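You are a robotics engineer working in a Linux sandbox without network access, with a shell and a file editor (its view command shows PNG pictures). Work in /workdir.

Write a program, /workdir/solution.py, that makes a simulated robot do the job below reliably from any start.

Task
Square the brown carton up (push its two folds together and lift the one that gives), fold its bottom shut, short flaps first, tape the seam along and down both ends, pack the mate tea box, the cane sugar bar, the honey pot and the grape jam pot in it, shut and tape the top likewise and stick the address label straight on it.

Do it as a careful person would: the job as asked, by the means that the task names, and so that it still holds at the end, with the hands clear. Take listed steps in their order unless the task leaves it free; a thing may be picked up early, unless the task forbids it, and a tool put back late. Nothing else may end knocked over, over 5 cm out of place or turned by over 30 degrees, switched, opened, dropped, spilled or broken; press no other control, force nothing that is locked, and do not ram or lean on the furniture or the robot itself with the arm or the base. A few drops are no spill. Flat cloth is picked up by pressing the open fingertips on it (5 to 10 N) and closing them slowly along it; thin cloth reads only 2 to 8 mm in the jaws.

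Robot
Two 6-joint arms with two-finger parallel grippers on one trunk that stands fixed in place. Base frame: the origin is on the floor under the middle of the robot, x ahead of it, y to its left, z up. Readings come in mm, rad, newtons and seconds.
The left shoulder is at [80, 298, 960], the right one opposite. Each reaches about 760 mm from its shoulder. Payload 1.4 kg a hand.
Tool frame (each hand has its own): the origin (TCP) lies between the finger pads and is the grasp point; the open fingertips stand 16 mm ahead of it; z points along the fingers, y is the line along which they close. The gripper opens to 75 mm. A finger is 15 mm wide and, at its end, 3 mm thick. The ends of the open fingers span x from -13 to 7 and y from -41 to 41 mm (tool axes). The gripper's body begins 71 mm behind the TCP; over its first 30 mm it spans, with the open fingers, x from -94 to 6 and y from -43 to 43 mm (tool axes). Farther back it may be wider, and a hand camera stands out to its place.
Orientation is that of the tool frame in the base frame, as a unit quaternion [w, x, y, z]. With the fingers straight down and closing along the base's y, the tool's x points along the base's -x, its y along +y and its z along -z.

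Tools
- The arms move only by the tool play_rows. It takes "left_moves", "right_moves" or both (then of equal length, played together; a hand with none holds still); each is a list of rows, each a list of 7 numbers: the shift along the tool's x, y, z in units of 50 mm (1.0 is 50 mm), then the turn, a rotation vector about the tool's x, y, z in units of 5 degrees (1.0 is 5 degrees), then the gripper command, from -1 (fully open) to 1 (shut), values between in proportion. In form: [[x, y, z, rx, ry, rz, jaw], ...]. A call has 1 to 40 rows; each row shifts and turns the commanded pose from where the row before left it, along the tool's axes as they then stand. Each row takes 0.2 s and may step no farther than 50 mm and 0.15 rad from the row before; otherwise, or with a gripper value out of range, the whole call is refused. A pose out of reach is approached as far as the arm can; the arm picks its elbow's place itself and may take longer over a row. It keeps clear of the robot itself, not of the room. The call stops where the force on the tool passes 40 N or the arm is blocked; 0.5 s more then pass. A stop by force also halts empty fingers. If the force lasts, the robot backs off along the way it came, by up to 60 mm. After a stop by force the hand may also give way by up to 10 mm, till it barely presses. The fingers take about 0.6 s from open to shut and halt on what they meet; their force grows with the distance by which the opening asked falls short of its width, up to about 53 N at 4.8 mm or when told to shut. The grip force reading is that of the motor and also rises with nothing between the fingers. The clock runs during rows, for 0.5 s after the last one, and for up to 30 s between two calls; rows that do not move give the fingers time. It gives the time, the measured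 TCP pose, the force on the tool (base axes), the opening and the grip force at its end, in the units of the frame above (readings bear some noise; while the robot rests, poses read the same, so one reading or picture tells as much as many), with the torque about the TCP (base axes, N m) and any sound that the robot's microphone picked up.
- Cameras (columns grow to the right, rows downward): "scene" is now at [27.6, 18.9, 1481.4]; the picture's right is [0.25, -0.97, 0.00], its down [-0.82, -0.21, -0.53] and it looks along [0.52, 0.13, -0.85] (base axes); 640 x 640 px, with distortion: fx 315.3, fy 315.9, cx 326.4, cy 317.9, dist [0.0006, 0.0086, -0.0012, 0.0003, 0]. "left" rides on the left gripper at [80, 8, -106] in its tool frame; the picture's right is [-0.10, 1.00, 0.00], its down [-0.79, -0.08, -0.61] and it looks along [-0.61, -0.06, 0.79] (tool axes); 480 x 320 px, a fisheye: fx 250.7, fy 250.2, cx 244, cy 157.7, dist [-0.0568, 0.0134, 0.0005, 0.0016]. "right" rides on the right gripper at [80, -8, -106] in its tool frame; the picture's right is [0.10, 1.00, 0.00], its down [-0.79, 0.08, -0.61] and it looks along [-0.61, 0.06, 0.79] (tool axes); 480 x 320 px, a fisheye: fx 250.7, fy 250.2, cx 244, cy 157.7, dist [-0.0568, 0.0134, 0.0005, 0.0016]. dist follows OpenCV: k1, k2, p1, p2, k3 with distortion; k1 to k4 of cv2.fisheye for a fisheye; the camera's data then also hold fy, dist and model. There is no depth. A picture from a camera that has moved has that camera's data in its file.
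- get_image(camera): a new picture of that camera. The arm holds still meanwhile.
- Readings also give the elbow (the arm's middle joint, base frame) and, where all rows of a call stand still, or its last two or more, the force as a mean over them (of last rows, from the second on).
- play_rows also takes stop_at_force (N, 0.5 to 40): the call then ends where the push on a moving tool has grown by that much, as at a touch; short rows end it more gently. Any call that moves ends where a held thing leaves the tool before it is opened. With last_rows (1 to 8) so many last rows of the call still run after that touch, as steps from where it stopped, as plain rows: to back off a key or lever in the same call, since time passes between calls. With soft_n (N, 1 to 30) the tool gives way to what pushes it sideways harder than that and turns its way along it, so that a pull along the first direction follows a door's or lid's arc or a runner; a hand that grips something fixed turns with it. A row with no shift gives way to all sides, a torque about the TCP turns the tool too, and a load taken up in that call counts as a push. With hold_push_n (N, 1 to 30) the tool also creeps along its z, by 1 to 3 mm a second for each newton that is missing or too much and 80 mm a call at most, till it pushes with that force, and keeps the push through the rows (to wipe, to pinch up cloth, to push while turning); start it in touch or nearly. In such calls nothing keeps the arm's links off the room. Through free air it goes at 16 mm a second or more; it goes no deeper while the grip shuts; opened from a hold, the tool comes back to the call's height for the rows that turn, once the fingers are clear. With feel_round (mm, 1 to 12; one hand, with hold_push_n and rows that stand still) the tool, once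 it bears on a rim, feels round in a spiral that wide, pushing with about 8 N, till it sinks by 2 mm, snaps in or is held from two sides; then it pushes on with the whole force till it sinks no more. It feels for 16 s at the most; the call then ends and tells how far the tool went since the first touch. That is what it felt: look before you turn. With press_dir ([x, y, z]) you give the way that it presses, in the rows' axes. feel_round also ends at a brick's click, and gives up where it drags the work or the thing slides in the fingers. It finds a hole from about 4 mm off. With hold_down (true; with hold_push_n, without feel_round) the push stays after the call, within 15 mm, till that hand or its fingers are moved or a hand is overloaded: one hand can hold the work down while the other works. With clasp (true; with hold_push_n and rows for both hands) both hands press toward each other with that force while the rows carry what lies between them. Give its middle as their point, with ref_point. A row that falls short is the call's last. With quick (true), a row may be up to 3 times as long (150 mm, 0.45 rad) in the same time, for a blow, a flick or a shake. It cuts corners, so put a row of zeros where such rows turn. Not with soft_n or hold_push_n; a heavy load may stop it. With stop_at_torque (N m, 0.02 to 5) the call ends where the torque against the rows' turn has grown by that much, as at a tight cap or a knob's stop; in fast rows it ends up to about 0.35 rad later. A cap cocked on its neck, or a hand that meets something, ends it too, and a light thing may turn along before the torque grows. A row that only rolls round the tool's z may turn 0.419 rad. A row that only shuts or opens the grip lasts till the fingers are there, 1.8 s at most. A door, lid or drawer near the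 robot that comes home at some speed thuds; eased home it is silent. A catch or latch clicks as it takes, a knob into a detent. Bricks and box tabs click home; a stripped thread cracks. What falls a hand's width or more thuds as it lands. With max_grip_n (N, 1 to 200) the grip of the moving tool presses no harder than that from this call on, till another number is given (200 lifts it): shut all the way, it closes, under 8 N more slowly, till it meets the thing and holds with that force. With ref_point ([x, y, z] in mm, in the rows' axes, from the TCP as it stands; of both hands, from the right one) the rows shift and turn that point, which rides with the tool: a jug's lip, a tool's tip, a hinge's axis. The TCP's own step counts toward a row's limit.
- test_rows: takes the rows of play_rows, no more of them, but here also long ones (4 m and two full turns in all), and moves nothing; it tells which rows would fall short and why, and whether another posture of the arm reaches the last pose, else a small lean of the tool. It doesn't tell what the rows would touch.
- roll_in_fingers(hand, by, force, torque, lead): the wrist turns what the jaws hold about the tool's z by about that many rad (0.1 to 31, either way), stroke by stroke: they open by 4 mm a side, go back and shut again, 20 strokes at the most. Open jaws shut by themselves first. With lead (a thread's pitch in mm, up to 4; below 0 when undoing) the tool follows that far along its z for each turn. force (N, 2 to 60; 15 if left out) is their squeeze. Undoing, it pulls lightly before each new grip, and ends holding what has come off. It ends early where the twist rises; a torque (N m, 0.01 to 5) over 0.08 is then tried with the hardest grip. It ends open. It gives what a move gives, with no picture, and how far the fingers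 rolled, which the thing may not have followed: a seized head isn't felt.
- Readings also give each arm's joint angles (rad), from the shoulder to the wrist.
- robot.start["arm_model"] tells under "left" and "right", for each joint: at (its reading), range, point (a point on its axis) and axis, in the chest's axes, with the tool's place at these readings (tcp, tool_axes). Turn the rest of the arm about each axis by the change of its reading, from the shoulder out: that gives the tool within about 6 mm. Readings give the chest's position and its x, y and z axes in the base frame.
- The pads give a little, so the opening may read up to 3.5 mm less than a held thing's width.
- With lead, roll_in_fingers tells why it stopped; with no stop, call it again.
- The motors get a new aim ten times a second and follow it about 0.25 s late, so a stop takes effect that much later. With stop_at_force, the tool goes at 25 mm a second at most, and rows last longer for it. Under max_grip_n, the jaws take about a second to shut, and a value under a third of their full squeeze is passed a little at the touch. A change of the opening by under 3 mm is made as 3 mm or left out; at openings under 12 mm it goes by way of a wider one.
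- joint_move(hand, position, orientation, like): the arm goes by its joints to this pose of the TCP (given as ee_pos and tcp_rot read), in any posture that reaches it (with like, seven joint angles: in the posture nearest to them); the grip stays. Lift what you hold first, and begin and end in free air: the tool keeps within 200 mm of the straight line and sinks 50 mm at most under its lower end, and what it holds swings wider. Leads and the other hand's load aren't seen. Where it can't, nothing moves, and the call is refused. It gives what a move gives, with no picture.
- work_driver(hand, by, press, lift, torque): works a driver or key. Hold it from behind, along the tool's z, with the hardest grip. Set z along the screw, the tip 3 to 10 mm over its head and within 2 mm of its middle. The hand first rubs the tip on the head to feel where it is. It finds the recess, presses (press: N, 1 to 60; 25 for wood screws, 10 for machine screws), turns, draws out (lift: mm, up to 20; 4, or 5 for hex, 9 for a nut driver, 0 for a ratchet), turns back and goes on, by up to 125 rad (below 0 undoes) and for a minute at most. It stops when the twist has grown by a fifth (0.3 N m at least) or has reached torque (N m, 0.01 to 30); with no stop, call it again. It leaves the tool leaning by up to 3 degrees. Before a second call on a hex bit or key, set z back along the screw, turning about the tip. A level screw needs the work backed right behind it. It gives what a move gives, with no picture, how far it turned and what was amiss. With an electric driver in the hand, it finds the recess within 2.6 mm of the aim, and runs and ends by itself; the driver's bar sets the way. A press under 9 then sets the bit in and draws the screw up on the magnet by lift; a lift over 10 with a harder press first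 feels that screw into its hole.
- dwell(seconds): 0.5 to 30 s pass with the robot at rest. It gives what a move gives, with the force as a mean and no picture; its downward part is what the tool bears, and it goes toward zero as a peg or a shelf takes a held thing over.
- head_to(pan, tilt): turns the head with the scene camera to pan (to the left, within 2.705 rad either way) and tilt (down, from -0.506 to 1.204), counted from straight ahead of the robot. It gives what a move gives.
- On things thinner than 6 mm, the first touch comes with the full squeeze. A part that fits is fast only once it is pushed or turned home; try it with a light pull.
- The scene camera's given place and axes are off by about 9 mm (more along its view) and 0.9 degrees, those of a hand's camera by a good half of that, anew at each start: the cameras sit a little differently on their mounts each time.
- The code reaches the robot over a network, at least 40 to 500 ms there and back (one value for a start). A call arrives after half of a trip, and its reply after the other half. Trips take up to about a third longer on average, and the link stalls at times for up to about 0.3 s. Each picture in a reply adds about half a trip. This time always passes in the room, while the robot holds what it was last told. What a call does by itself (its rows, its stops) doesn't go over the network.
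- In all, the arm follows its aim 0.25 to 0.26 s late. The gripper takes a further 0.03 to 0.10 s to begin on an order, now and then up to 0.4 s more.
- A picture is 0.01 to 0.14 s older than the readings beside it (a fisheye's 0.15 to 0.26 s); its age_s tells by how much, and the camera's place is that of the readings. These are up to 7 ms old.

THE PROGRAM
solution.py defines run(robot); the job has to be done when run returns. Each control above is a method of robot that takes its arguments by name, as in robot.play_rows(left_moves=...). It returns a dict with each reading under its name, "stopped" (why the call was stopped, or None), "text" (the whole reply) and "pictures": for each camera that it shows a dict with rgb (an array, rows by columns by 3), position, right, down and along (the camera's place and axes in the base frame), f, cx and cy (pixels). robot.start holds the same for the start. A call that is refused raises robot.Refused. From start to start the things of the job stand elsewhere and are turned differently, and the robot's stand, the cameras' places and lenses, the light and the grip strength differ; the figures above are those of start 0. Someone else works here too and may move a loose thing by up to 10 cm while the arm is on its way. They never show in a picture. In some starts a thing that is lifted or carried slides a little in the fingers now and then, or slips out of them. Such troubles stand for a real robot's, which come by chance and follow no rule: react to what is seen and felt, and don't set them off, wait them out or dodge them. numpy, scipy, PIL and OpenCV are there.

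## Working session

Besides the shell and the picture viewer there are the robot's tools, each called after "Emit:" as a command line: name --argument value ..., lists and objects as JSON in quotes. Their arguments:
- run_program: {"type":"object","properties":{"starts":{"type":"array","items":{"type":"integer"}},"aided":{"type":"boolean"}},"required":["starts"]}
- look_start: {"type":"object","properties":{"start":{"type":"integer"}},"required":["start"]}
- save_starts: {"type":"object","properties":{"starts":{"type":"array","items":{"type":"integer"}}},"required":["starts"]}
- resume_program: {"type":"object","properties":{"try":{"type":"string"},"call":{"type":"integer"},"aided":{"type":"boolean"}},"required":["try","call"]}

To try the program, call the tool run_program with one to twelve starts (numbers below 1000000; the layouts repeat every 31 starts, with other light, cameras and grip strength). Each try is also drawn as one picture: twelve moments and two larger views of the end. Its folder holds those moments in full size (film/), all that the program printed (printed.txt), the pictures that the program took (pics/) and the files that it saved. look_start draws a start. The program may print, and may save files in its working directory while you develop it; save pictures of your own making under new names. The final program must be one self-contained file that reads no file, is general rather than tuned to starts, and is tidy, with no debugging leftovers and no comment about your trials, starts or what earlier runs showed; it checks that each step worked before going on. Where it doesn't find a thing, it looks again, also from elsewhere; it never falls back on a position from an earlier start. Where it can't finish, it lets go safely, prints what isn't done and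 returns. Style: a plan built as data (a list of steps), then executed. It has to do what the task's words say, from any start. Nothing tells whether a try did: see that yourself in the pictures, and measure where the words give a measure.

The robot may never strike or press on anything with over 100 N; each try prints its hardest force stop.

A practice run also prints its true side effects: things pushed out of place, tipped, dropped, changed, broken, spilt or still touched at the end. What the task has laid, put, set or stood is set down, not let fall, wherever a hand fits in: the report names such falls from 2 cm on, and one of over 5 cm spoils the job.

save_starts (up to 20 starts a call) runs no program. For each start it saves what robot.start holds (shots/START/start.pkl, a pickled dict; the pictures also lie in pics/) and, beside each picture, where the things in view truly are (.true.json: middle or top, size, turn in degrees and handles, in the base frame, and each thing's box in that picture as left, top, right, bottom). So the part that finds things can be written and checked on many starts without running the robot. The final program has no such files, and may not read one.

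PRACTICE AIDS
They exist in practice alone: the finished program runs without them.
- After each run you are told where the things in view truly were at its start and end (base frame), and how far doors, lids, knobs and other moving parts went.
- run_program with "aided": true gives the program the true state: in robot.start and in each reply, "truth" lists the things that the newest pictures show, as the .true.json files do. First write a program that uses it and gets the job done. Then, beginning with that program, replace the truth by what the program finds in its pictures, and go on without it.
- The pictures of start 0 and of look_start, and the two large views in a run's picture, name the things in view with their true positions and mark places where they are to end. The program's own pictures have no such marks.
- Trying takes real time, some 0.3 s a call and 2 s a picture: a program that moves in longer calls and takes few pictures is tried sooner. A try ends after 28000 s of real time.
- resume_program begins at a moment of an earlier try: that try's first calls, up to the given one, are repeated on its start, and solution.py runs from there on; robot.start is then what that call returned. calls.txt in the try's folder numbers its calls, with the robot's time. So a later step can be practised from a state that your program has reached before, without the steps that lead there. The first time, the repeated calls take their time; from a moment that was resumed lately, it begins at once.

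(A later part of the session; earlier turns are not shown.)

```bash
cd /workdir; cat src/20_arm.py src/30_motion.py
```

```text
# ---------------------------------------------------------------- arm model

HANDS = ("left", "right")
SIDE = {"left": 1, "right": -1}
OTHER = {"left": "right", "right": "left"}
UPPER_ARM, FOREARM, FOREARM_BEND, WRIST_LINK = 264.0, np.hypot(245, 60), np.arctan2(60, 245), 74.0
WRIST_TO_TCP = vec(44, 0, 166.3)
JOINT_LOW = vec(-2.58, -1.535, 0.035, -1.535, -1.535, -2.059)
JOINT_HIGH = vec(2.58, 2.059, 3.054, 1.535, 1.535, 2.059)
STIFFNESS = vec(80, 80, 80, 10, 10, 10)
TIP = vec(-3, 0, 16)
FULL_OPENING = 75.0
TRUNK = [Box((0, 0, 724), (348, 888, 312)), Box((0, 0, 1200), (70, 70, 700)),
         Balls(np.array([(46.0, -300, 953), (46, 300, 953)]), vec(85, 85))]

FINGER_BALLS = np.array([(x, y, z, r) for xs, y, z, r in (
    ((-9, 3), 2, 12, 3.5), ((-17, -8, 1), 4, -4, 6), ((-27, -15, -2), 7, -25, 9), ((-40, -22, -7), 13, -52, 14))
    for x in xs], float)
PALM_BALLS = np.array([(x, y, -82, 14) for x in (-80, -55, -30, -8) for y in (-31, 0, 31)] + [
    (-44, 0, -110, 30), (-44, 0, -140, 30), (-44, 0, -170, 32), (0, 0, -131, 10), (20, 0, -128, 10), (40, 0, -125, 10),
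    (60, 0, -122, 10), (90, 0, -116, 20)], float)
TIPS, FINGERS = 4, 2 * len(FINGER_BALLS)


# The joints truly stand off their readings by OFFSET, and each arm's base by SHIFT; set_offset gives both.
OFFSET = {hand: np.zeros(6) for hand in HANDS}
SHIFT = {hand: np.zeros(3) for hand in HANDS}
HOME = vec(0, 25, 85, 70, 0, 0) * DEG


def set_offset(hand, offset):
    """The arm is mounted so that its offsets do not move the tool in the home posture."""
    OFFSET[hand], SHIFT[hand] = offset, forward(hand, HOME)[0] - forward(hand, HOME + offset)[0]


def misreading(hand, q):
    """How far the joints are from their readings, with what the links bend more than in the home posture."""
    def levers(q):
        (shoulder, elbow, wrist, centre), (base, _, _, axes) = links(hand, q)
        return (centre + axes @ vec(10, 0, 66) - np.array([shoulder, elbow, wrist])) @ base[:, 0]

    return OFFSET[hand] + np.r_[0, (levers(q) - levers(HOME)) * vec(3, -2, 6) * DEG / 1000, 0, 0]


def arm_base(hand):
    return vec(60, 300 * SIDE[hand], 960) + SHIFT[hand]


def links(hand, q):
    """Shoulder, elbow, wrist and wrist centre, and the frames after joints 1, 4, 5 and 6."""
    q = np.asarray(q, float) / DEG
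    base = rot_z(q[..., 0])
    shoulder = arm_base(hand) + base @ vec(20, 0, 0)
    elbow = shoulder + base @ rot_y(q[..., 1]) @ vec(0, 0, UPPER_ARM)
    fore = base @ rot_y(q[..., 1] + q[..., 2] - 90)
    wrist = elbow + fore @ vec(245, 0, 60)
    pitched = fore @ rot_y(q[..., 3])
    centre = wrist + pitched @ vec(WRIST_LINK, 0, 0)
    yawed = pitched @ rot_z(q[..., 4])
    return (shoulder, elbow, wrist, centre), (base, pitched, yawed, yawed @ rot_x(q[..., 5]) @ rot_y(90))


def forward(hand, q):
    points, frames = links(hand, q)
    return points[3] + frames[3] @ WRIST_TO_TCP, frames[3]


def place_of(hand, q, at=TIP):
    point, axes = forward(hand, q)
    return point + axes @ at


def inverse(hand, point, axes, at=TIP):
    """Joint angles that bring the tool's point `at` to a pose, and their margin to the limits (degrees)."""
    c = point - axes @ (WRIST_TO_TCP + at) - arm_base(hand)
    q0 = np.arctan2(c[..., 1], c[..., 0])
    m = rot_z(-q0 / DEG) @ axes @ rot_y(-90)
    q4 = np.arcsin(np.clip(m[..., 1, 0], -1, 1))
    pitch = np.arctan2(-m[..., 2, 0], m[..., 0, 0])
    rest = rot_z(-q4 / DEG) @ rot_y(-pitch / DEG) @ m
    q5 = np.arctan2(rest[..., 2, 1], rest[..., 1, 1])
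    out = np.hypot(c[..., 0], c[..., 1]) - 20 - WRIST_LINK * np.cos(pitch)
    up = c[..., 2] + WRIST_LINK * np.sin(pitch)
    span = np.hypot(out, up)
    bend = np.arccos(np.clip((span ** 2 - UPPER_ARM ** 2 - FOREARM ** 2) / (2 * UPPER_ARM * FOREARM), -1, 1))
    q1 = np.arctan2(out, up) - np.arctan2(FOREARM * np.sin(bend), UPPER_ARM + FOREARM * np.cos(bend))
    q2 = bend + FOREARM_BEND
    q = np.stack([q0, q1, q2, pitch - q1 - q2 + np.pi / 2, q4, q5], -1)
    return q, np.minimum(joint_margin(q - OFFSET[hand]), (UPPER_ARM + FOREARM - 4 - span) * 0.6)


def joint_limits(hand, margin):
    return JOINT_LOW + (vec(0, 0, 23, 0, 0, 0) + margin) * DEG + OFFSET[hand], JOINT_HIGH - margin * DEG + OFFSET[hand]


def within_reach(hand, q, margin=1.5):
    return np.clip(q, *joint_limits(hand, margin))


def nearest(hand, point, axes, at=TIP):
    """As inverse, but the attitude gives way where a joint is at its limit."""
    def miss(q):
        reached, attitude = forward(hand, q)
        return np.r_[reached + attitude @ at - point, 15 * (attitude - axes).ravel()]

    return least_squares(miss, within_reach(hand, inverse(hand, point, axes, at)[0], 3), bounds=joint_limits(hand, 3)).x


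def backed(hand, q, by):
    point, axes = forward(hand, q)
    return nearest(hand, point + axes @ TIP + by, axes)


def touching(point, normal, axes):
    """Where the middle of the shut fingertips is when they touch a face at this point."""
    return point + normal * (np.abs(normal @ axes) @ vec(8, 2.5, 0))[..., None]


def joint_margin(q):
    return np.minimum(q - JOINT_LOW, JOINT_HIGH - q).min(-1) / DEG


def jacobian(hand, q, point):
    """Speed (m/rad) of a point that rides with the tool, above the tool's rate of turn."""
    (shoulder, elbow, wrist, centre), (base, pitched, yawed, _) = links(hand, q)
    origins = np.array([arm_base(hand), shoulder, elbow, wrist, centre, centre])
    axes = np.array([Z, base[:, 1], base[:, 1], base[:, 1], pitched[:, 2], yawed[:, 0]])
    return np.vstack([np.cross(axes, point - origins).T / 1000, axes.T])


def loaded(hand, q, force, at=TIP):
    """The joint command under which the soft arm stands at q and pushes with this force."""
    point, axes = forward(hand, q)
    return q + jacobian(hand, q, point + axes @ at)[:3].T @ force / STIFFNESS


def body(hand, q, opening, extra=None):
    """Centres and radii of spheres that fill the fingers, the hand, what it holds and the arm."""
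    fingers = np.repeat(FINGER_BALLS, 2, axis=0)
    fingers[:, 1] = (fingers[:, 1] + opening / 2) * np.tile([1, -1], len(FINGER_BALLS))
    tool = np.vstack([fingers, PALM_BALLS] + ([] if extra is None else [extra]))
    (shoulder, elbow, wrist, centre), (_, pitched, _, axes) = links(hand, q)
    riding = centre[..., None, :] + (tool[:, :3] + WRIST_TO_TCP) @ np.swapaxes(axes, -1, -2)
    arm = [centre + 45 * pitched[..., 2], centre + pitched @ vec(5, 0, 76), wrist + 25 * pitched[..., 2], wrist]
    arm += [wrist + (elbow - wrist) * t for t in (0.25, 0.5, 0.75, 1)]
    arm += [elbow + (shoulder - elbow) * t for t in (0.25, 0.5)]
    return np.concatenate([riding, np.stack(arm, -2)], -2), np.r_[tool[:, 3], 34, 34, 36, 38, 40, 42, 45, 50, 50, 50]


def clearance(hand, q, opening, obstacles, extra=None):
    centres, radii = body(hand, q, opening, extra)
    least = np.full(centres.shape[:-2], 200.0)
    for obstacle in obstacles:
        gap = obstacle.distance(centres) - radii
        least = np.minimum(least, gap[..., obstacle.work:].min(-1))
    for part in TRUNK:
        least = np.minimum(least, (part.distance(centres) - radii)[..., :-2].min(-1))
    return least


def strain(margin, gap, roomy=22):
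    """How poor a posture is: 0 with ample room, 1 with little, over 20 out of reach or in collision."""
    return (np.maximum(0, 1 - margin / 14) ** 2 * 2 + 40 * (margin < 2.5) + 10 * np.maximum(0, -margin)
            + np.maximum(0, 1 - gap / roomy) ** 2 * 3 + 20 * (gap < 0))


class Path:
    """The easiest joint path through stations of (points, attitudes to choose from, obstacles, dislike).

    A rigid path makes the same choice at every station. Its strain is that of its worst posture."""

    def __init__(self, hand, stations, opening=0, at=TIP, extra=None, stride=35, roomy=22, rigid=False):
        self.hand, self.opening, self.extra = hand, opening, extra
        solved = [inverse(hand, point, axes.reshape(-1, 3, 3), at) for point, axes, _, _ in stations]
        least = np.min([margin for _, margin in solved], axis=0) if rigid else None
        layers = []
        for (q, margin), (_, _, obstacles, dislike) in zip(solved, stations):
            reach = least if rigid else margin
            keep = np.flatnonzero(reach >= min(2.5, reach.max()))
            cost = strain(margin[keep], clearance(hand, q[keep], opening, obstacles, extra), roomy)
            layers.append((q[keep], keep, cost, cost + (dislike + np.zeros(len(q)))[keep]))
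        total, back = layers[0][3], []
        for (before, *_), (q, _, _, cost) in zip(layers, layers[1:]):
            if rigid:
                back.append(np.arange(len(q)))
                total = total + cost + 30 * (np.abs(q - before).max(-1) > stride * DEG)
            else:
                jump = np.abs(q[:, None] - before[None]).max(-1) / DEG / stride
                through = total + jump ** 2 + 30 * (jump > 1)
                back.append(through.argmin(1))
                total = through.min(1) + cost
        picks = [int(total.argmin())]
        for step in back[::-1]:
            picks.insert(0, step[picks[0]])
        self.q = np.array([layer[0][i] for layer, i in zip(layers, picks)])
        self.picks = [int(layer[1][i]) for layer, i in zip(layers, picks)]
        self.cost = total.min() / len(layers)
        self.strain = max(layer[2][i] for layer, i in zip(layers, picks))
        self.strain += 30 * (np.abs(np.diff(self.q, axis=0)) > stride * DEG).any()

    def balls(self, index):
        centres, radii = body(self.hand, self.q[index], self.opening, self.extra)
        return Balls(centres, radii + 6)


def pair_paths(stations, **options):
    """Paths for both hands through their stations that also keep the arms apart."""
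    def beside(hand, other):
        return Path(hand, [(point, axes, obstacles + [other.balls(i)], dislike) for i, (point, axes, obstacles, dislike)
                           in enumerate(stations[hand])], **options)

    pairs = []
    for first in HANDS:
        second = beside(OTHER[first], Path(first, stations[first], **options))
        pairs.append({first: beside(first, second), OTHER[first]: second})
        pairs[-1][OTHER[first]] = beside(OTHER[first], pairs[-1][first])
    return min(pairs, key=lambda pair: sum(path.strain + path.cost for path in pair.values()))


# ---------------------------------------------------------------- motion


class Trouble(Exception):
    """A step did not work."""


class Arms:
    """Moves the two arms along paths of true joint angles, and keeps the aims that the motors were last given."""

    def __init__(self, robot):
        self.robot, self.reply = robot, robot.start
        self.aim = {hand: self.read(hand) for hand in HANDS}
        self.asked = {hand: min(self.opening(hand), FULL_OPENING) for hand in HANDS}
        self.load = {hand: None for hand in HANDS}
        self.adrift = {hand: False for hand in HANDS}
        self.heard = ""

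    def call(self, name, **arguments):
        try:
            reply = getattr(self.robot, name)(**arguments)
        except self.robot.Refused as refusal:
            raise Trouble(f"the robot refused a move ({refusal})") from None
        if "left_ee_pos" in reply:
            self.reply = reply
        self.heard += reply.get("heard", "")
        return reply

    def sounds(self):
        """What was heard since this was last asked."""
        heard, self.heard = self.heard, ""
        return heard

    def read(self, hand):
        w, x, y, z = self.reply[hand + "_tcp_rot"]
        axes = Rotation.from_quat([x, y, z, w]).as_matrix()
        return inverse(hand, self.reply[hand + "_ee_pos"] + SHIFT[hand], axes, at=0)[0]

    def pose(self, hand):
        return forward(hand, self.joints(hand))

    def tip(self, hand, at=TIP):
        point, axes = self.pose(hand)
        return point + axes @ at

    def opening(self, hand):
        return self.reply[hand + "_gripper_width"]

    def joints(self, hand):
        return self.read(hand) + misreading(hand, self.read(hand))

    def aimed(self, hand):
        return self.aim[hand] + misreading(hand, self.aim[hand])

    def balls(self, hand, q=None):
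        q = self.joints(hand) if q is None else q
        return Balls(*body(hand, q, self.opening(hand), self.extra(hand)))

    def extra(self, hand):
        return self.load[hand] and self.load[hand].balls

    def bearing_load(self, hand, q):
        load = self.load[hand]
        return q if load is None else loaded(hand, q, Z * load.weight, load.centre)

    def play(self, paths, pace=30):
        """Plays joint paths of equal length, at most `pace` mm a row."""
        paths = {hand: np.vstack([self.aim[hand]] + [within_reach(hand, self.bearing_load(hand, q)) - misreading(hand, q)
                                                     for q in np.atleast_2d(path)]) for hand, path in paths.items()}
        counts = np.max([rows_needed(hand, path, pace) for hand, path in paths.items()], axis=0)
        aims = {hand: np.vstack([np.linspace(a, b, n + 1)[1:] for a, b, n in zip(path, path[1:], counts)])
                for hand, path in paths.items()}
        for first in range(0, counts.sum(), 40):
            self.send({hand: aims[hand][first:first + 40] for hand in aims})

    def send(self, aims, **options):
        before = dict(self.aim)
        try:
            reply = self.call("play_rows", **{hand + "_moves": self.rows(hand, aims[hand]) for hand in aims}, **options)
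        except Trouble:
            self.aim = before
            raise
        short = any(hand + " hand out of reach, approached as far as the arm can" in reply for hand in aims)
        if reply["stopped"] or short:
            for hand in aims:
                self.aim[hand], self.adrift[hand] = self.read(hand), True
            raise Trouble(reply["stopped"] or "a pose was out of reach")

    def anchor(self, hand):
        """After a stop the robot's aim is uncertain; a joint move in free air sets it anew."""
        self.aim[hand], self.adrift[hand] = self.read(hand), False
        self.call("joint_move", hand=hand, position=list(self.reply[hand + "_ee_pos"]),
                  orientation=list(self.reply[hand + "_tcp_rot"]), like=list(self.reply[hand + "_joint angles"]))

    def rows(self, hand, aims):
        rows = []
        for aim in aims:
            (last_point, last_axes), (point, axes) = forward(hand, self.aim[hand]), forward(hand, aim)
            rows.append([*(last_axes.T @ (point - last_point) / 50).tolist(),
                         *(to_rotvec(last_axes.T @ axes) / (5 * DEG)).tolist(),
                         float(1 - 2 * self.asked[hand] / FULL_OPENING)])
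            self.aim[hand] = aim
        return rows

    def grip(self, opening, *hands, **options):
        self.asked.update(dict.fromkeys(hands, opening))
        self.send({hand: [self.aim[hand]] * 4 for hand in hands}, **options)

    def settle(self, goals, within=1.5, at=TIP):
        """Friction leaves a soft arm off its aim; this aims beyond until the point `at` is where the postures put it."""
        for _ in range(4):
            ways = {hand: place_of(hand, q, at) - self.tip(hand, at) for hand, q in goals.items()}
            if max(map(norm, ways.values())) < within:
                break
            self.play({hand: self.unloaded(hand, self.aimed(hand)) + np.clip(q - self.joints(hand), -0.04, 0.04) * 0.8
                       for hand, q in goals.items()}, 8)

    def unloaded(self, hand, q):
        return 2 * q - self.bearing_load(hand, q)

    def relax(self, *hands):
        self.play({hand: self.joints(hand) for hand in hands}, pace=12)

    def shift(self, ways, pace=15):
        """Moves the fingertips of each hand straight from where they are."""
        parts = np.linspace(0, 1, int(max(map(norm, ways.values())) / 20) + 2)[1:]
        self.play({hand: [backed(hand, self.joints(hand), by * part) for part in parts] for hand, by in ways.items()}, pace)

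    def travel(self, hand, goal, obstacles, opening=None, pace=45, trailing=None):
        """Takes one arm through free air to a posture, round the obstacles and the other arm."""
        if opening is not None:
            self.asked[hand] = opening
        if self.adrift[hand]:
            self.anchor(hand)
        obstacles = obstacles + [self.balls(OTHER[hand])]
        widest, extra = max(self.asked[hand], self.opening(hand)), self.extra(hand) if trailing is None else trailing
        self.play({hand: route(hand, self.joints(hand), goal, widest, obstacles, extra)}, pace)

    def is_parked(self, hand):
        return np.abs(self.joints(hand) - parked(hand)).max() < 0.12

    def park(self, hand, obstacles):
        if not self.is_parked(hand):
            self.travel(hand, parked(hand), obstacles)

    def begin(self, starts, obstacles, opening=None):
        """Brings the hands to these postures; an arm that is in the way, or has no posture, is parked first."""
        def room(hand):
            return clearance(hand, starts[hand], FULL_OPENING, [self.balls(OTHER[hand])], self.extra(hand))

        hands = sorted(starts, key=room, reverse=True)
        if len(hands) == 1 or room(hands[0]) < 30:
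            self.park(OTHER[hands[0]], obstacles)
        for hand in hands:
            self.travel(hand, starts[hand], obstacles, opening)


def rows_needed(hand, path, pace):
    points, axes = forward(hand, np.linspace(path[:-1], path[1:], 9))
    shift = 8 * norm(np.diff(points, axis=0)).max(0)
    turn = 8 * norm(np.diff(axes, axis=0).reshape(8, -1, 9)).max(0) / np.sqrt(2)
    sweep = np.abs(np.diff(path, axis=0)).max(1)
    return np.ceil(np.maximum(shift / pace, np.maximum(turn, sweep) / min(0.12, pace * 0.004)) + 1e-6).astype(int)


def parked(hand):
    return inverse(hand, vec(260, 440 * SIDE[hand], 1030), pointing(35 * SIDE[hand], 15))[0]


def route(hand, start, goal, opening, obstacles, extra):
    """The cheapest chain of straight joint moves; the links between candidates are checked only when needed."""
    nodes = [start, goal]
    for end in (start, goal):
        point, axes = forward(hand, end)
        inward = unit((arm_base(hand) - point) * vec(1, 1, 0))
        for away in (Z, -axes[:, 2], unit(Z + inward), unit(Z - axes[:, 2])):
            for far in (60, 130, 220):
                nodes.append(within_reach(hand, inverse(hand, point + away * far, axes, at=0)[0]))
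    random = np.random.default_rng(0)
    between = start + (goal - start) * random.uniform(0, 1, (60, 1))
    nodes += list(within_reach(hand, between + random.normal(vec(0, -0.5, 0, 0, 0, 0), 0.4, (60, 6))))
    nodes = np.array(nodes)
    gaps = clearance(hand, nodes, opening, obstacles, extra)
    usable = gaps > 15
    usable[:2] = True
    nodes, ends = nodes[usable], gaps[:2]
    length = norm((nodes[:, None] - nodes[None]) * vec(450, 450, 350, 200, 200, 120))
    cost, known = length + 30, np.eye(len(nodes), dtype=bool)
    for _ in range(300):
        before = dijkstra(cost, indices=0, return_predecessors=True)[1]
        chain = [1]
        while chain[0]:
            chain.insert(0, before[chain[0]])
        fresh = [(a, b) for a, b in zip(chain, chain[1:]) if not known[a, b]]
        if not fresh:
            break
        for a, b in fresh:
            q = np.linspace(nodes[a], nodes[b], int(length[a, b] / 16) + 3)
            wanted = np.full(len(q), 30.0)
            for end, gap in zip((start, goal), ends):
                wanted = np.minimum(wanted, gap - 1 + 0.15 * norm(forward(hand, q)[0] - forward(hand, end)[0]))
            lack = np.maximum(0, wanted - clearance(hand, q, opening, obstacles, extra))
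            cost[a, b] = cost[b, a] = length[a, b] + 30 + lack.max() ** 2 * 4 + lack.sum() * 3
            known[a, b] = known[b, a] = True
    return nodes[chain[1:]]
```

```bash
cd /workdir; cat src/62_gun_plans.py src/74_tape_steps.py
```

```text
# ---------------------------------------------------------------- ways of handling the tape gun
# The gun's frame has its origin in the roller, x away from the handle and y toward the roll.

ROLLER, HUB = 12.0, vec(-104, 65, 0)
GUN_BALLS = np.array([(*(HUB + heading(angle) * 30 + Z * side), 24) for angle in range(0, 360, 60) for side in (-6, 6)]
                     + [(x, 34.5, 0, 16) for x in range(-274, -169, 25)] + [(-45, 28, z, 10) for z in (-14, 14)])
END = LENGTH / 2 + CARD / 2
TOP = HEIGHT / 2 + CARD
TAIL, HOLD_PLACE = 48.0, -78.0


class GunGrip:
    """How the right hand holds the gun: its fingertips and axes in the gun's frame, and the gun's parts in the hand's."""

    name, weight = "gun", 4.6

    def __init__(self, tip, axes):
        self.tip, self.axes = tip, axes
        self.at, self.centre = self.in_hand(vec(0, 0, 0)), self.in_hand(vec(-120, 55, 0))
        self.balls = np.column_stack([self.in_hand(GUN_BALLS[:, :3]), GUN_BALLS[:, 3]])

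    def in_hand(self, points):
        return (points - self.tip) @ self.axes + TIP

    def is_held(self, opening):
        return 17 < opening < 27

    def slid(self, change):
        return GunGrip(self.tip + change[:3], from_rotvec(change[3:] * DEG) @ self.axes)


GUN_GRIPS = CARRYING_GRIP, TAPING_GRIP = (GunGrip(vec(-194, 34.5, -16), pointing(0, 15)),
                                          GunGrip(vec(-181, 34.5, -16), pointing(0, 10, 0, 180)))


def tape_edges(eye):
    """The edges of the tape on the roll and round the roller: those at its sides, and those below."""
    sides, below = [], []
    for middle, radius, span in ((HUB, 53, 65), (vec(0, 0, 0), ROLLER, 130)):
        lowest = bearing(eye - middle) + np.arccos(radius / norm((eye - middle)[:2])) / DEG
        point, *arc = middle + heading(lowest - np.r_[0, np.linspace(20, span, 9)]) * radius
        sides += [line(a + Z * side, b + Z * side, a) for a, b in zip(arc, arc[1:]) for side in (-24, 24)]
        below.append(line(point - Z * 20, point + Z * 20, middle, 5))
    return np.vstack(sides), np.vstack(below)


def fit_grip(view, point, axes, grip):
    """How the scene picture shows the upright gun to sit in a hand at this pose, and how much of the tape's edges shows."""
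    images = view.tones[..., 2] + view.tones[..., 0], view.tones[..., 0] - view.tones[..., 1]
    parts = tape_edges(grip.tip + grip.axes @ ((view.position - point) @ axes - TIP))

    def model(change):
        seat = grip.slid(change)
        return [(view, image, np.stack([point + seat.in_hand(edges[:, 0]) @ axes.T,
                                        *[edges[:, k] @ seat.axes @ axes.T for k in (1, 2)]], 1))
                for image, edges in zip(images, parts)]

    def evidence(change):
        falls = [np.clip(sample(image, at - out * 1.5) - sample(image, at + out * 1.5), -0.5, 0.5)
                 for _, image, edges in model(change) for at, out in [across(view, edges)]]
        return np.nansum(np.concatenate(falls)) - ((change / spread) ** 2).sum() / 4

    spread = vec(6, 1.5, 4, 0.7, 2.5, 0.7)
    first = max(np.column_stack(grid(range(-15, 16, 3), [0], range(-9, 10, 3), [0], range(-7, 8), [0])), key=evidence)
    change, trust = refine(model, np.zeros(6), spread, (2, 2), first=first)
    return grip.slid(change), trust.mean()


def tape_shows(carton, view):
    """Whether the tape's colour shows along the shut carton's seam and down its near end."""
    lanes = vec(-12, -6, 6, 12, -58, -50, 50, 58)
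    spots = [carton.place(x, lanes, TOP) for x in range(-100, 101, 25)] + [carton.place(-END, lanes, TOP - z) for z in (12, 26)]
    orange = sample(view.tones, view.project(np.array(spots))) @ vec(1, -1, 0)
    return (orange[:, :4].mean(1) - orange[:, 4:].mean(1) < 0.08).sum() < 2


def level_gun(pose, high=0):
    """The roller's place and the gun's axes as it lies at a pose on the table, or hangs above it."""
    return vec(*pose[:2], TABLE + 29 + high) - rot_z(pose[2]) @ HUB, rot_z(pose[2])


def gun_path(grip, pose, obstacles):
    """The right hand's path down to the lying gun."""
    stops = [level_gun(pose, high) for high in (65, 30, 0)]
    return Path("right", [(point, axes @ grip.axes, obstacles, 0) for point, axes in stops], 50, grip.at, roomy=10)


def regrip_pose(home, obstacles):
    """A pose near the gun's own at which the hand can take it both ways round."""
    def crowding(pose):
        point, axes = level_gun(pose)
        room = min((thing.distance(point + GUN_BALLS[:, :3] @ axes.T) - GUN_BALLS[:, 3]).min() for thing in obstacles)
        reach = min(inverse("right", point, axes @ grip.axes, grip.at)[1] for grip in GUN_GRIPS)
        return strain(reach, room, 40) + norm(pose - home) / 150 + abs(pose[1] + 500) / 60

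    poses = sorted(np.column_stack(grid(range(480, 621, 20), range(-520, -299, 20), range(20, 71, 10))), key=crowding)
    return cheapest(((effort([gun_path(grip, pose, obstacles) for grip in GUN_GRIPS]) + crowding(pose), pose)
                     for pose in poses), 1.5, 30)


def gun_axes(carton, pitch):
    """The gun upright over the seam, its roller lower than its handle by `pitch`."""
    return rot_z(bearing(carton.axes[:, 0])) @ rot_y(pitch) @ rot_x(90)


STROKE = ((END + 55, TOP + 45, 80), (END + 45, TOP - TAIL, 86), (END + ROLLER, TOP - TAIL, 86), (END + ROLLER, TOP, 86),
          (END - 10, TOP + ROLLER, 80), (40, TOP + ROLLER, 80), (-40, TOP + ROLLER, 50), (-END + 10, TOP + ROLLER, 38),
          (-END - 2 * ROLLER, TOP, 35), (-END - ROLLER, TOP - TAIL, 35), (-END - ROLLER, TOP - TAIL, 65),
          (-END - 40, TOP + 40, 55))


def taping_paths(carton, obstacles):
    """The gun's stroke, the left hand's hold across the seam at its start, and its hold beside it at its end."""
    shut, grip = carton.shut(), TAPING_GRIP
    near, more = obstacles + shut.boxes(work=range(4, 8)), vec(-8, -4, 0, 4, 8)
    stroke = Path("right", [(shut.place(x, 0, z), gun_axes(shut, pitch + more) @ grip.axes, near, abs(more) / 10)
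                            for x, z, pitch in STROKE], 22, grip.at, grip.balls, stride=50, roomy=10)
    stroke.pitches = [pitch + more[pick] for (_, _, pitch), pick in zip(STROKE, stroke.picks)]
    tilt, roll = grid((10, 20, 30, 40), (0, 180))
    axes, clear = pointing(bearing(shut.axes[:, 0]), tilt, 0, roll), [stroke.balls(step) for step in range(6)]
    gap = FLAP / 2 * (np.sin(carton.upper[3] * DEG) - np.sin(carton.upper[2] * DEG))
    across = Path("left", [(shut.place(HOLD_PLACE, gap * part, TOP + high), axes, near + clear, abs(tilt - 30) / 30)
                           for high, part in ((95, 1), (64, 1), (50, 1), (2, 0))], FULL_OPENING, rigid=True, roomy=30)
    tilt, lean, roll, place = grid(range(0, 46, 15), range(-45, 1, 15), range(-135, 181, 45), range(-30, 71, 25))
    axes, clear = pointing(bearing(shut.axes[:, 0]), tilt, lean, roll), [stroke.balls(step) for step in range(7, 11)]
    beside = Path("left", [(shut.place(place, 50, TOP + high), axes, near + clear, abs(lean) / 80 + tilt / 50)
                           for high in (45, 2)], 0, rigid=True, roomy=35)
    return effort([stroke, across, beside]), stroke, across, beside


def taping_place(carton, things):
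    """The place near this one where the shut carton is taped most easily."""
    places = [carton.but(centre=vec(x, y, carton.centre[2]), axes=rot_z(bearing(vec(x, y, 0) - arm_base("left")) + turn))
              for x, y, turn in zip(*grid(range(450, 531, 20), range(-70, 31, 25), (6, 11)))]
    places.sort(key=lambda place: things.crowding(place, 60, 95) + norm(place.centre - carton.centre) / 150)
    return cheapest(((taping_paths(place, FLOOR + things)[0] + tight(place.room(things)), place) for place in places), 4, 14)
# ---------------------------------------------------------------- steps with the tape gun

HOLDING = ((44, 1, 75), (38, 2.5, 75), (31, 4.5, 71), (23, 7.5, 64), (14, 11, 57), (5, 14, 52), (2, 15, 52))

def take_gun(job, grip):
    arms = job.arms
    path = gun_path(grip, job.poses["gun"], job.everything("gun"))
    sound((path.strain,), "take the tape gun")
    arms.begin({"right": path.q[0]}, job.everything(), 56)
    arms.play({"right": path.q[1:]}, 12)
    arms.settle({"right": path.q[-1]}, 2.5)
    arms.grip(0, "right")
    if not grip.is_held(arms.opening("right")):
        raise Trouble("the fingers missed the tape gun")
    arms.load["right"], job.gun_home = grip, job.poses["gun"] if job.gun_home is None else job.gun_home
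    arms.play({"right": path.q[1::-1]}, 12)


def lay_gun(job, pose):
    arms, grip = job.arms, job.arms.load["right"]
    path = gun_path(grip, pose, job.everything())
    arms.begin({"right": path.q[0]}, job.everything())
    arms.play({"right": [path.q[1], backed("right", path.q[2], -Z * 2)]}, 8)
    job.poses["gun"], arms.load["right"] = pose, None
    arms.play({"right": path.q[2]}, 6)
    arms.relax("right")
    arms.grip(56, "right")
    arms.play({"right": path.q[1::-1]}, 15)


def move_gun(job, goal):
    """Carries the lying gun to a pose, unless it lies about there."""
    def is_there():
        pose = job.locate("gun")
        return norm(pose[:2] - goal[:2]) < 25 and abs(wrap(pose[2] - goal[2])) < 12

    if not is_there():
        take_gun(job, CARRYING_GRIP)
        lay_gun(job, goal)
        if not is_there():
            raise Trouble("the tape gun does not lie as it should")


def turn_gun(job):
    """Lays the gun out of the way, and so that the hand can take it the way round that taping needs."""
    pose, = sound(regrip_pose(job.poses["gun"], job.everything("gun")[1:]), "turn the tape gun")
    move_gun(job, pose)
    job.gun_ready = pose


def put_gun_aside(job):
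    if job.arms.load["right"]:
        lay_gun(job, job.gun_ready)


def put_gun_back(job):
    move_gun(job, job.gun_home)


def turn_for_taping(job):
    job.carton = job.carton.facing()
    if taping_paths(job.carton, FLOOR + job.around())[0] > 5:
        slide_to(job, *sound(taping_place(job.carton, job.around()), "tape the carton"))


def ready_gun(job):
    if effort([gun_path(TAPING_GRIP, job.locate("gun"), job.everything("gun"))]) > 10:
        turn_gun(job)
    take_gun(job, TAPING_GRIP)


def pressing(carton, q, down, along=0.0, aside=0.0):
    """The command under which the left hand bears on the carton's top, as far as its soft wrist can."""
    inward = unit((carton.centre - place_of("left", q)) * vec(1, 1, 0))
    command = loaded("left", q, (inward / 5 - Z) * down + carton.axes @ vec(along, aside, 0))
    return q + (command - q) * min(1, 100 / norm(place_of("left", command) - place_of("left", q)))


def hold_shut(job):
    """The left hand straddles the seam and presses both long flaps flat; gives its posture.

    The steeper flap shoves the hand aside and so gets steeper still, and therefore the hand is steered against that."""
    arms = job.arms
    for _ in range(3):
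        carton = job.carton
        _, across, _ = sound(taping_paths(carton, FLOOR + job.around()), "tape the seam")
        arms.begin({"left": across.q[0]}, job.everything(), min(FULL_OPENING, max(52, carton.seam_gap() + 24)))
        arms.play({"left": across.q[1]}, 12)
        arms.settle({"left": across.q[1]})
        arms.play({"left": across.q[2]}, 8)
        bias = np.clip((carton.upper[2] - carton.upper[3]) / 5, -3, 3)
        for high, force, opening in HOLDING:
            q = backed("left", across.q[3], carton.axes @ vec(0, bias, high - 2))
            off = (arms.tip("left") - carton.centre) @ carton.axes[:, 1] - bias
            arms.asked["left"] = min(arms.asked["left"], opening)
            arms.play({"left": pressing(carton, q, force, aside=np.clip(-0.2 * off, -0.5 - force / 6, 0.5 + force / 6))}, 6)
        job.carton = job.eyes.carton([carton.shut(86)]).folded({0: 90, 1: 90})
        off = (arms.tip("left") - job.carton.centre) @ job.carton.axes
        if min(job.carton.upper[2:]) > 70 and abs(off[1]) < 19 and off[2] < TOP + 10:
            return backed("left", across.q[3], job.carton.place(HOLD_PLACE, off[1], TOP + 2) - place_of("left", across.q[3]))
        arms.relax("left")
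        arms.shift({"left": Z * 80})
        job.look_at_carton()
    raise Trouble("the long flaps would not stay under the hand")


class Roller:
    """Rolls the gun over the carton, while the left hand may hold that against a share of the push."""

    def __init__(self, arms, carton):
        self.arms, self.carton, self.hold = arms, carton, None
        self.x = self.z = self.fed_at = None
        self.cut = False

    def to(self, x, z, pitch, push=vec(0, 0, 0)):
        arms, carton, grip = self.arms, self.carton, self.arms.load["right"]
        q = inverse("right", carton.place(x, 0, z), gun_axes(carton, pitch) @ grip.axes, grip.at)[0]
        paths = {"right": loaded("right", q, carton.axes @ push, grip.at)}
        if self.hold:
            posture, down, share = self.hold
            paths["left"] = pressing(carton, posture, down, -push[0] * share)
        arms.play(paths, 7)
        self.x, y, self.z = (arms.tip("right", grip.at) - carton.centre) @ carton.axes
        sounds = arms.sounds()
        self.fed_at, self.cut = self.x if "rip" in sounds else self.fed_at, self.cut or "snap" in sounds
        if norm(vec(self.x - x, y, self.z - z)) > 28:
            raise Trouble("the roller left its track")
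        if self.cut and (self.x > 0 or self.z > TOP - TAIL + 14):
            raise Trouble("the tape tore")

    def along_top(self, x, pitch):
        self.to(x, self.z, pitch, -Z * 9 - X)
        if self.fed_at - self.x > 70:
            raise Trouble("the tape does not stick to the top")


def sight_gun(job, posture):
    """Holds the gun upright over the carton and finds how it truly sits in the hand."""
    arms = job.arms
    arms.travel("right", posture, job.everything())
    grip, arms.load["right"] = arms.load["right"], None
    view, arms.load["right"] = job.eyes.look(), grip
    seen, shown = fit_grip(view, *arms.pose("right"), grip)
    if shown > 0.2:
        arms.load["right"] = seen


def tape_seam(job):
    """Lays one strip up the far end of the carton, along its seam and down its near end, and cuts it off."""
    arms = job.arms
    hold = hold_shut(job)
    carton = job.carton = job.carton.shut()
    stroke, _, beside = sound(taping_paths(carton, FLOOR + job.around()), "tape the seam")
    pitches, along, roller = stroke.pitches, carton.axes[:, 0], Roller(arms, carton)
    sight_gun(job, stroke.q[0])
    arms.play({"right": stroke.q[1]}, 12)
    arms.sounds()
    roller.to(END + ROLLER - 4, TOP - TAIL, pitches[2], -X / 2)
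    roller.hold = hold, 15, 1
    for force in (3, 6):
        roller.to(roller.x, TOP - TAIL, pitches[2], -X * force)
    for z in np.linspace(TOP - TAIL, TOP - 12, 4)[1:]:
        roller.to(roller.x, z, pitches[2], Z - X * 6)
    if roller.fed_at is None:
        raise Trouble("the tape did not take hold")
    edge = roller.x - 5
    roller.to(edge + 5, TOP + 1, pitches[3], -X * 1.5)
    roller.to(edge, TOP + ROLLER + 4, pitches[3] - 3, -X)
    roller.to(edge - 16, TOP + ROLLER - 2, pitches[4], -X - Z)
    roller.to(edge - 18, TOP + ROLLER - 4, pitches[4], -X / 2 - Z * 2.5)
    for x in (edge - 20, 75, 52, 30):
        roller.along_top(x, pitches[5])
    roller.hold = None
    arms.relax("left")
    arms.shift({"left": Z * 60 - along * 40})
    arms.park("left", job.everything())
    for x in (5, -20, -45, -70):
        roller.along_top(x, np.interp(x, (-END + 10, -40, 40), pitches[7:4:-1]))
    arms.travel("left", beside.q[0], job.everything(), 0)
    arms.play({"left": [beside.q[1], pressing(carton, beside.q[1], 6)]}, 8)
    roller.hold = beside.q[1], 13, 0.5
    roller.to(-END + 14, roller.z, pitches[7], -Z * 6 - X)
    roller.to(-END - 4, roller.z + 2, pitches[8], -X - Z)
    roller.to(-END - ROLLER - 6, roller.z - 4, pitches[8], -X)
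    roller.to(-END - ROLLER + 2, TOP - 16, pitches[9], -Z)
    for z, force in zip(np.linspace(TOP - 16, TOP - TAIL, 4), (4, 6, 6, 6)):
        roller.to(roller.x, z, pitches[9], X * force - Z)
    for pitch in np.arange(pitches[9] + 8, pitches[10] + 17, 6):
        roller.to(roller.x, TOP - TAIL, pitch, X * 6 - Z)
        if roller.cut:
            break
    else:
        raise Trouble("the tape was not cut")
    roller.to(roller.x - 14, TOP - TAIL, pitch)
    arms.relax(*HANDS)
    arms.shift({"left": Z * 50, "right": Z * 15 - along * 25})
    arms.travel("right", stroke.q[-1], job.everything())
    if not tape_shows(job.look_at_carton(), job.eyes.look()):
        raise Trouble("the tape does not lie all along the seam")
    job.carton = job.carton.shut()


def note_bottom_taped(job):
    """From here on the carton's upper end is the one that is still open."""
    job.carton = job.carton.half_round(0)
```

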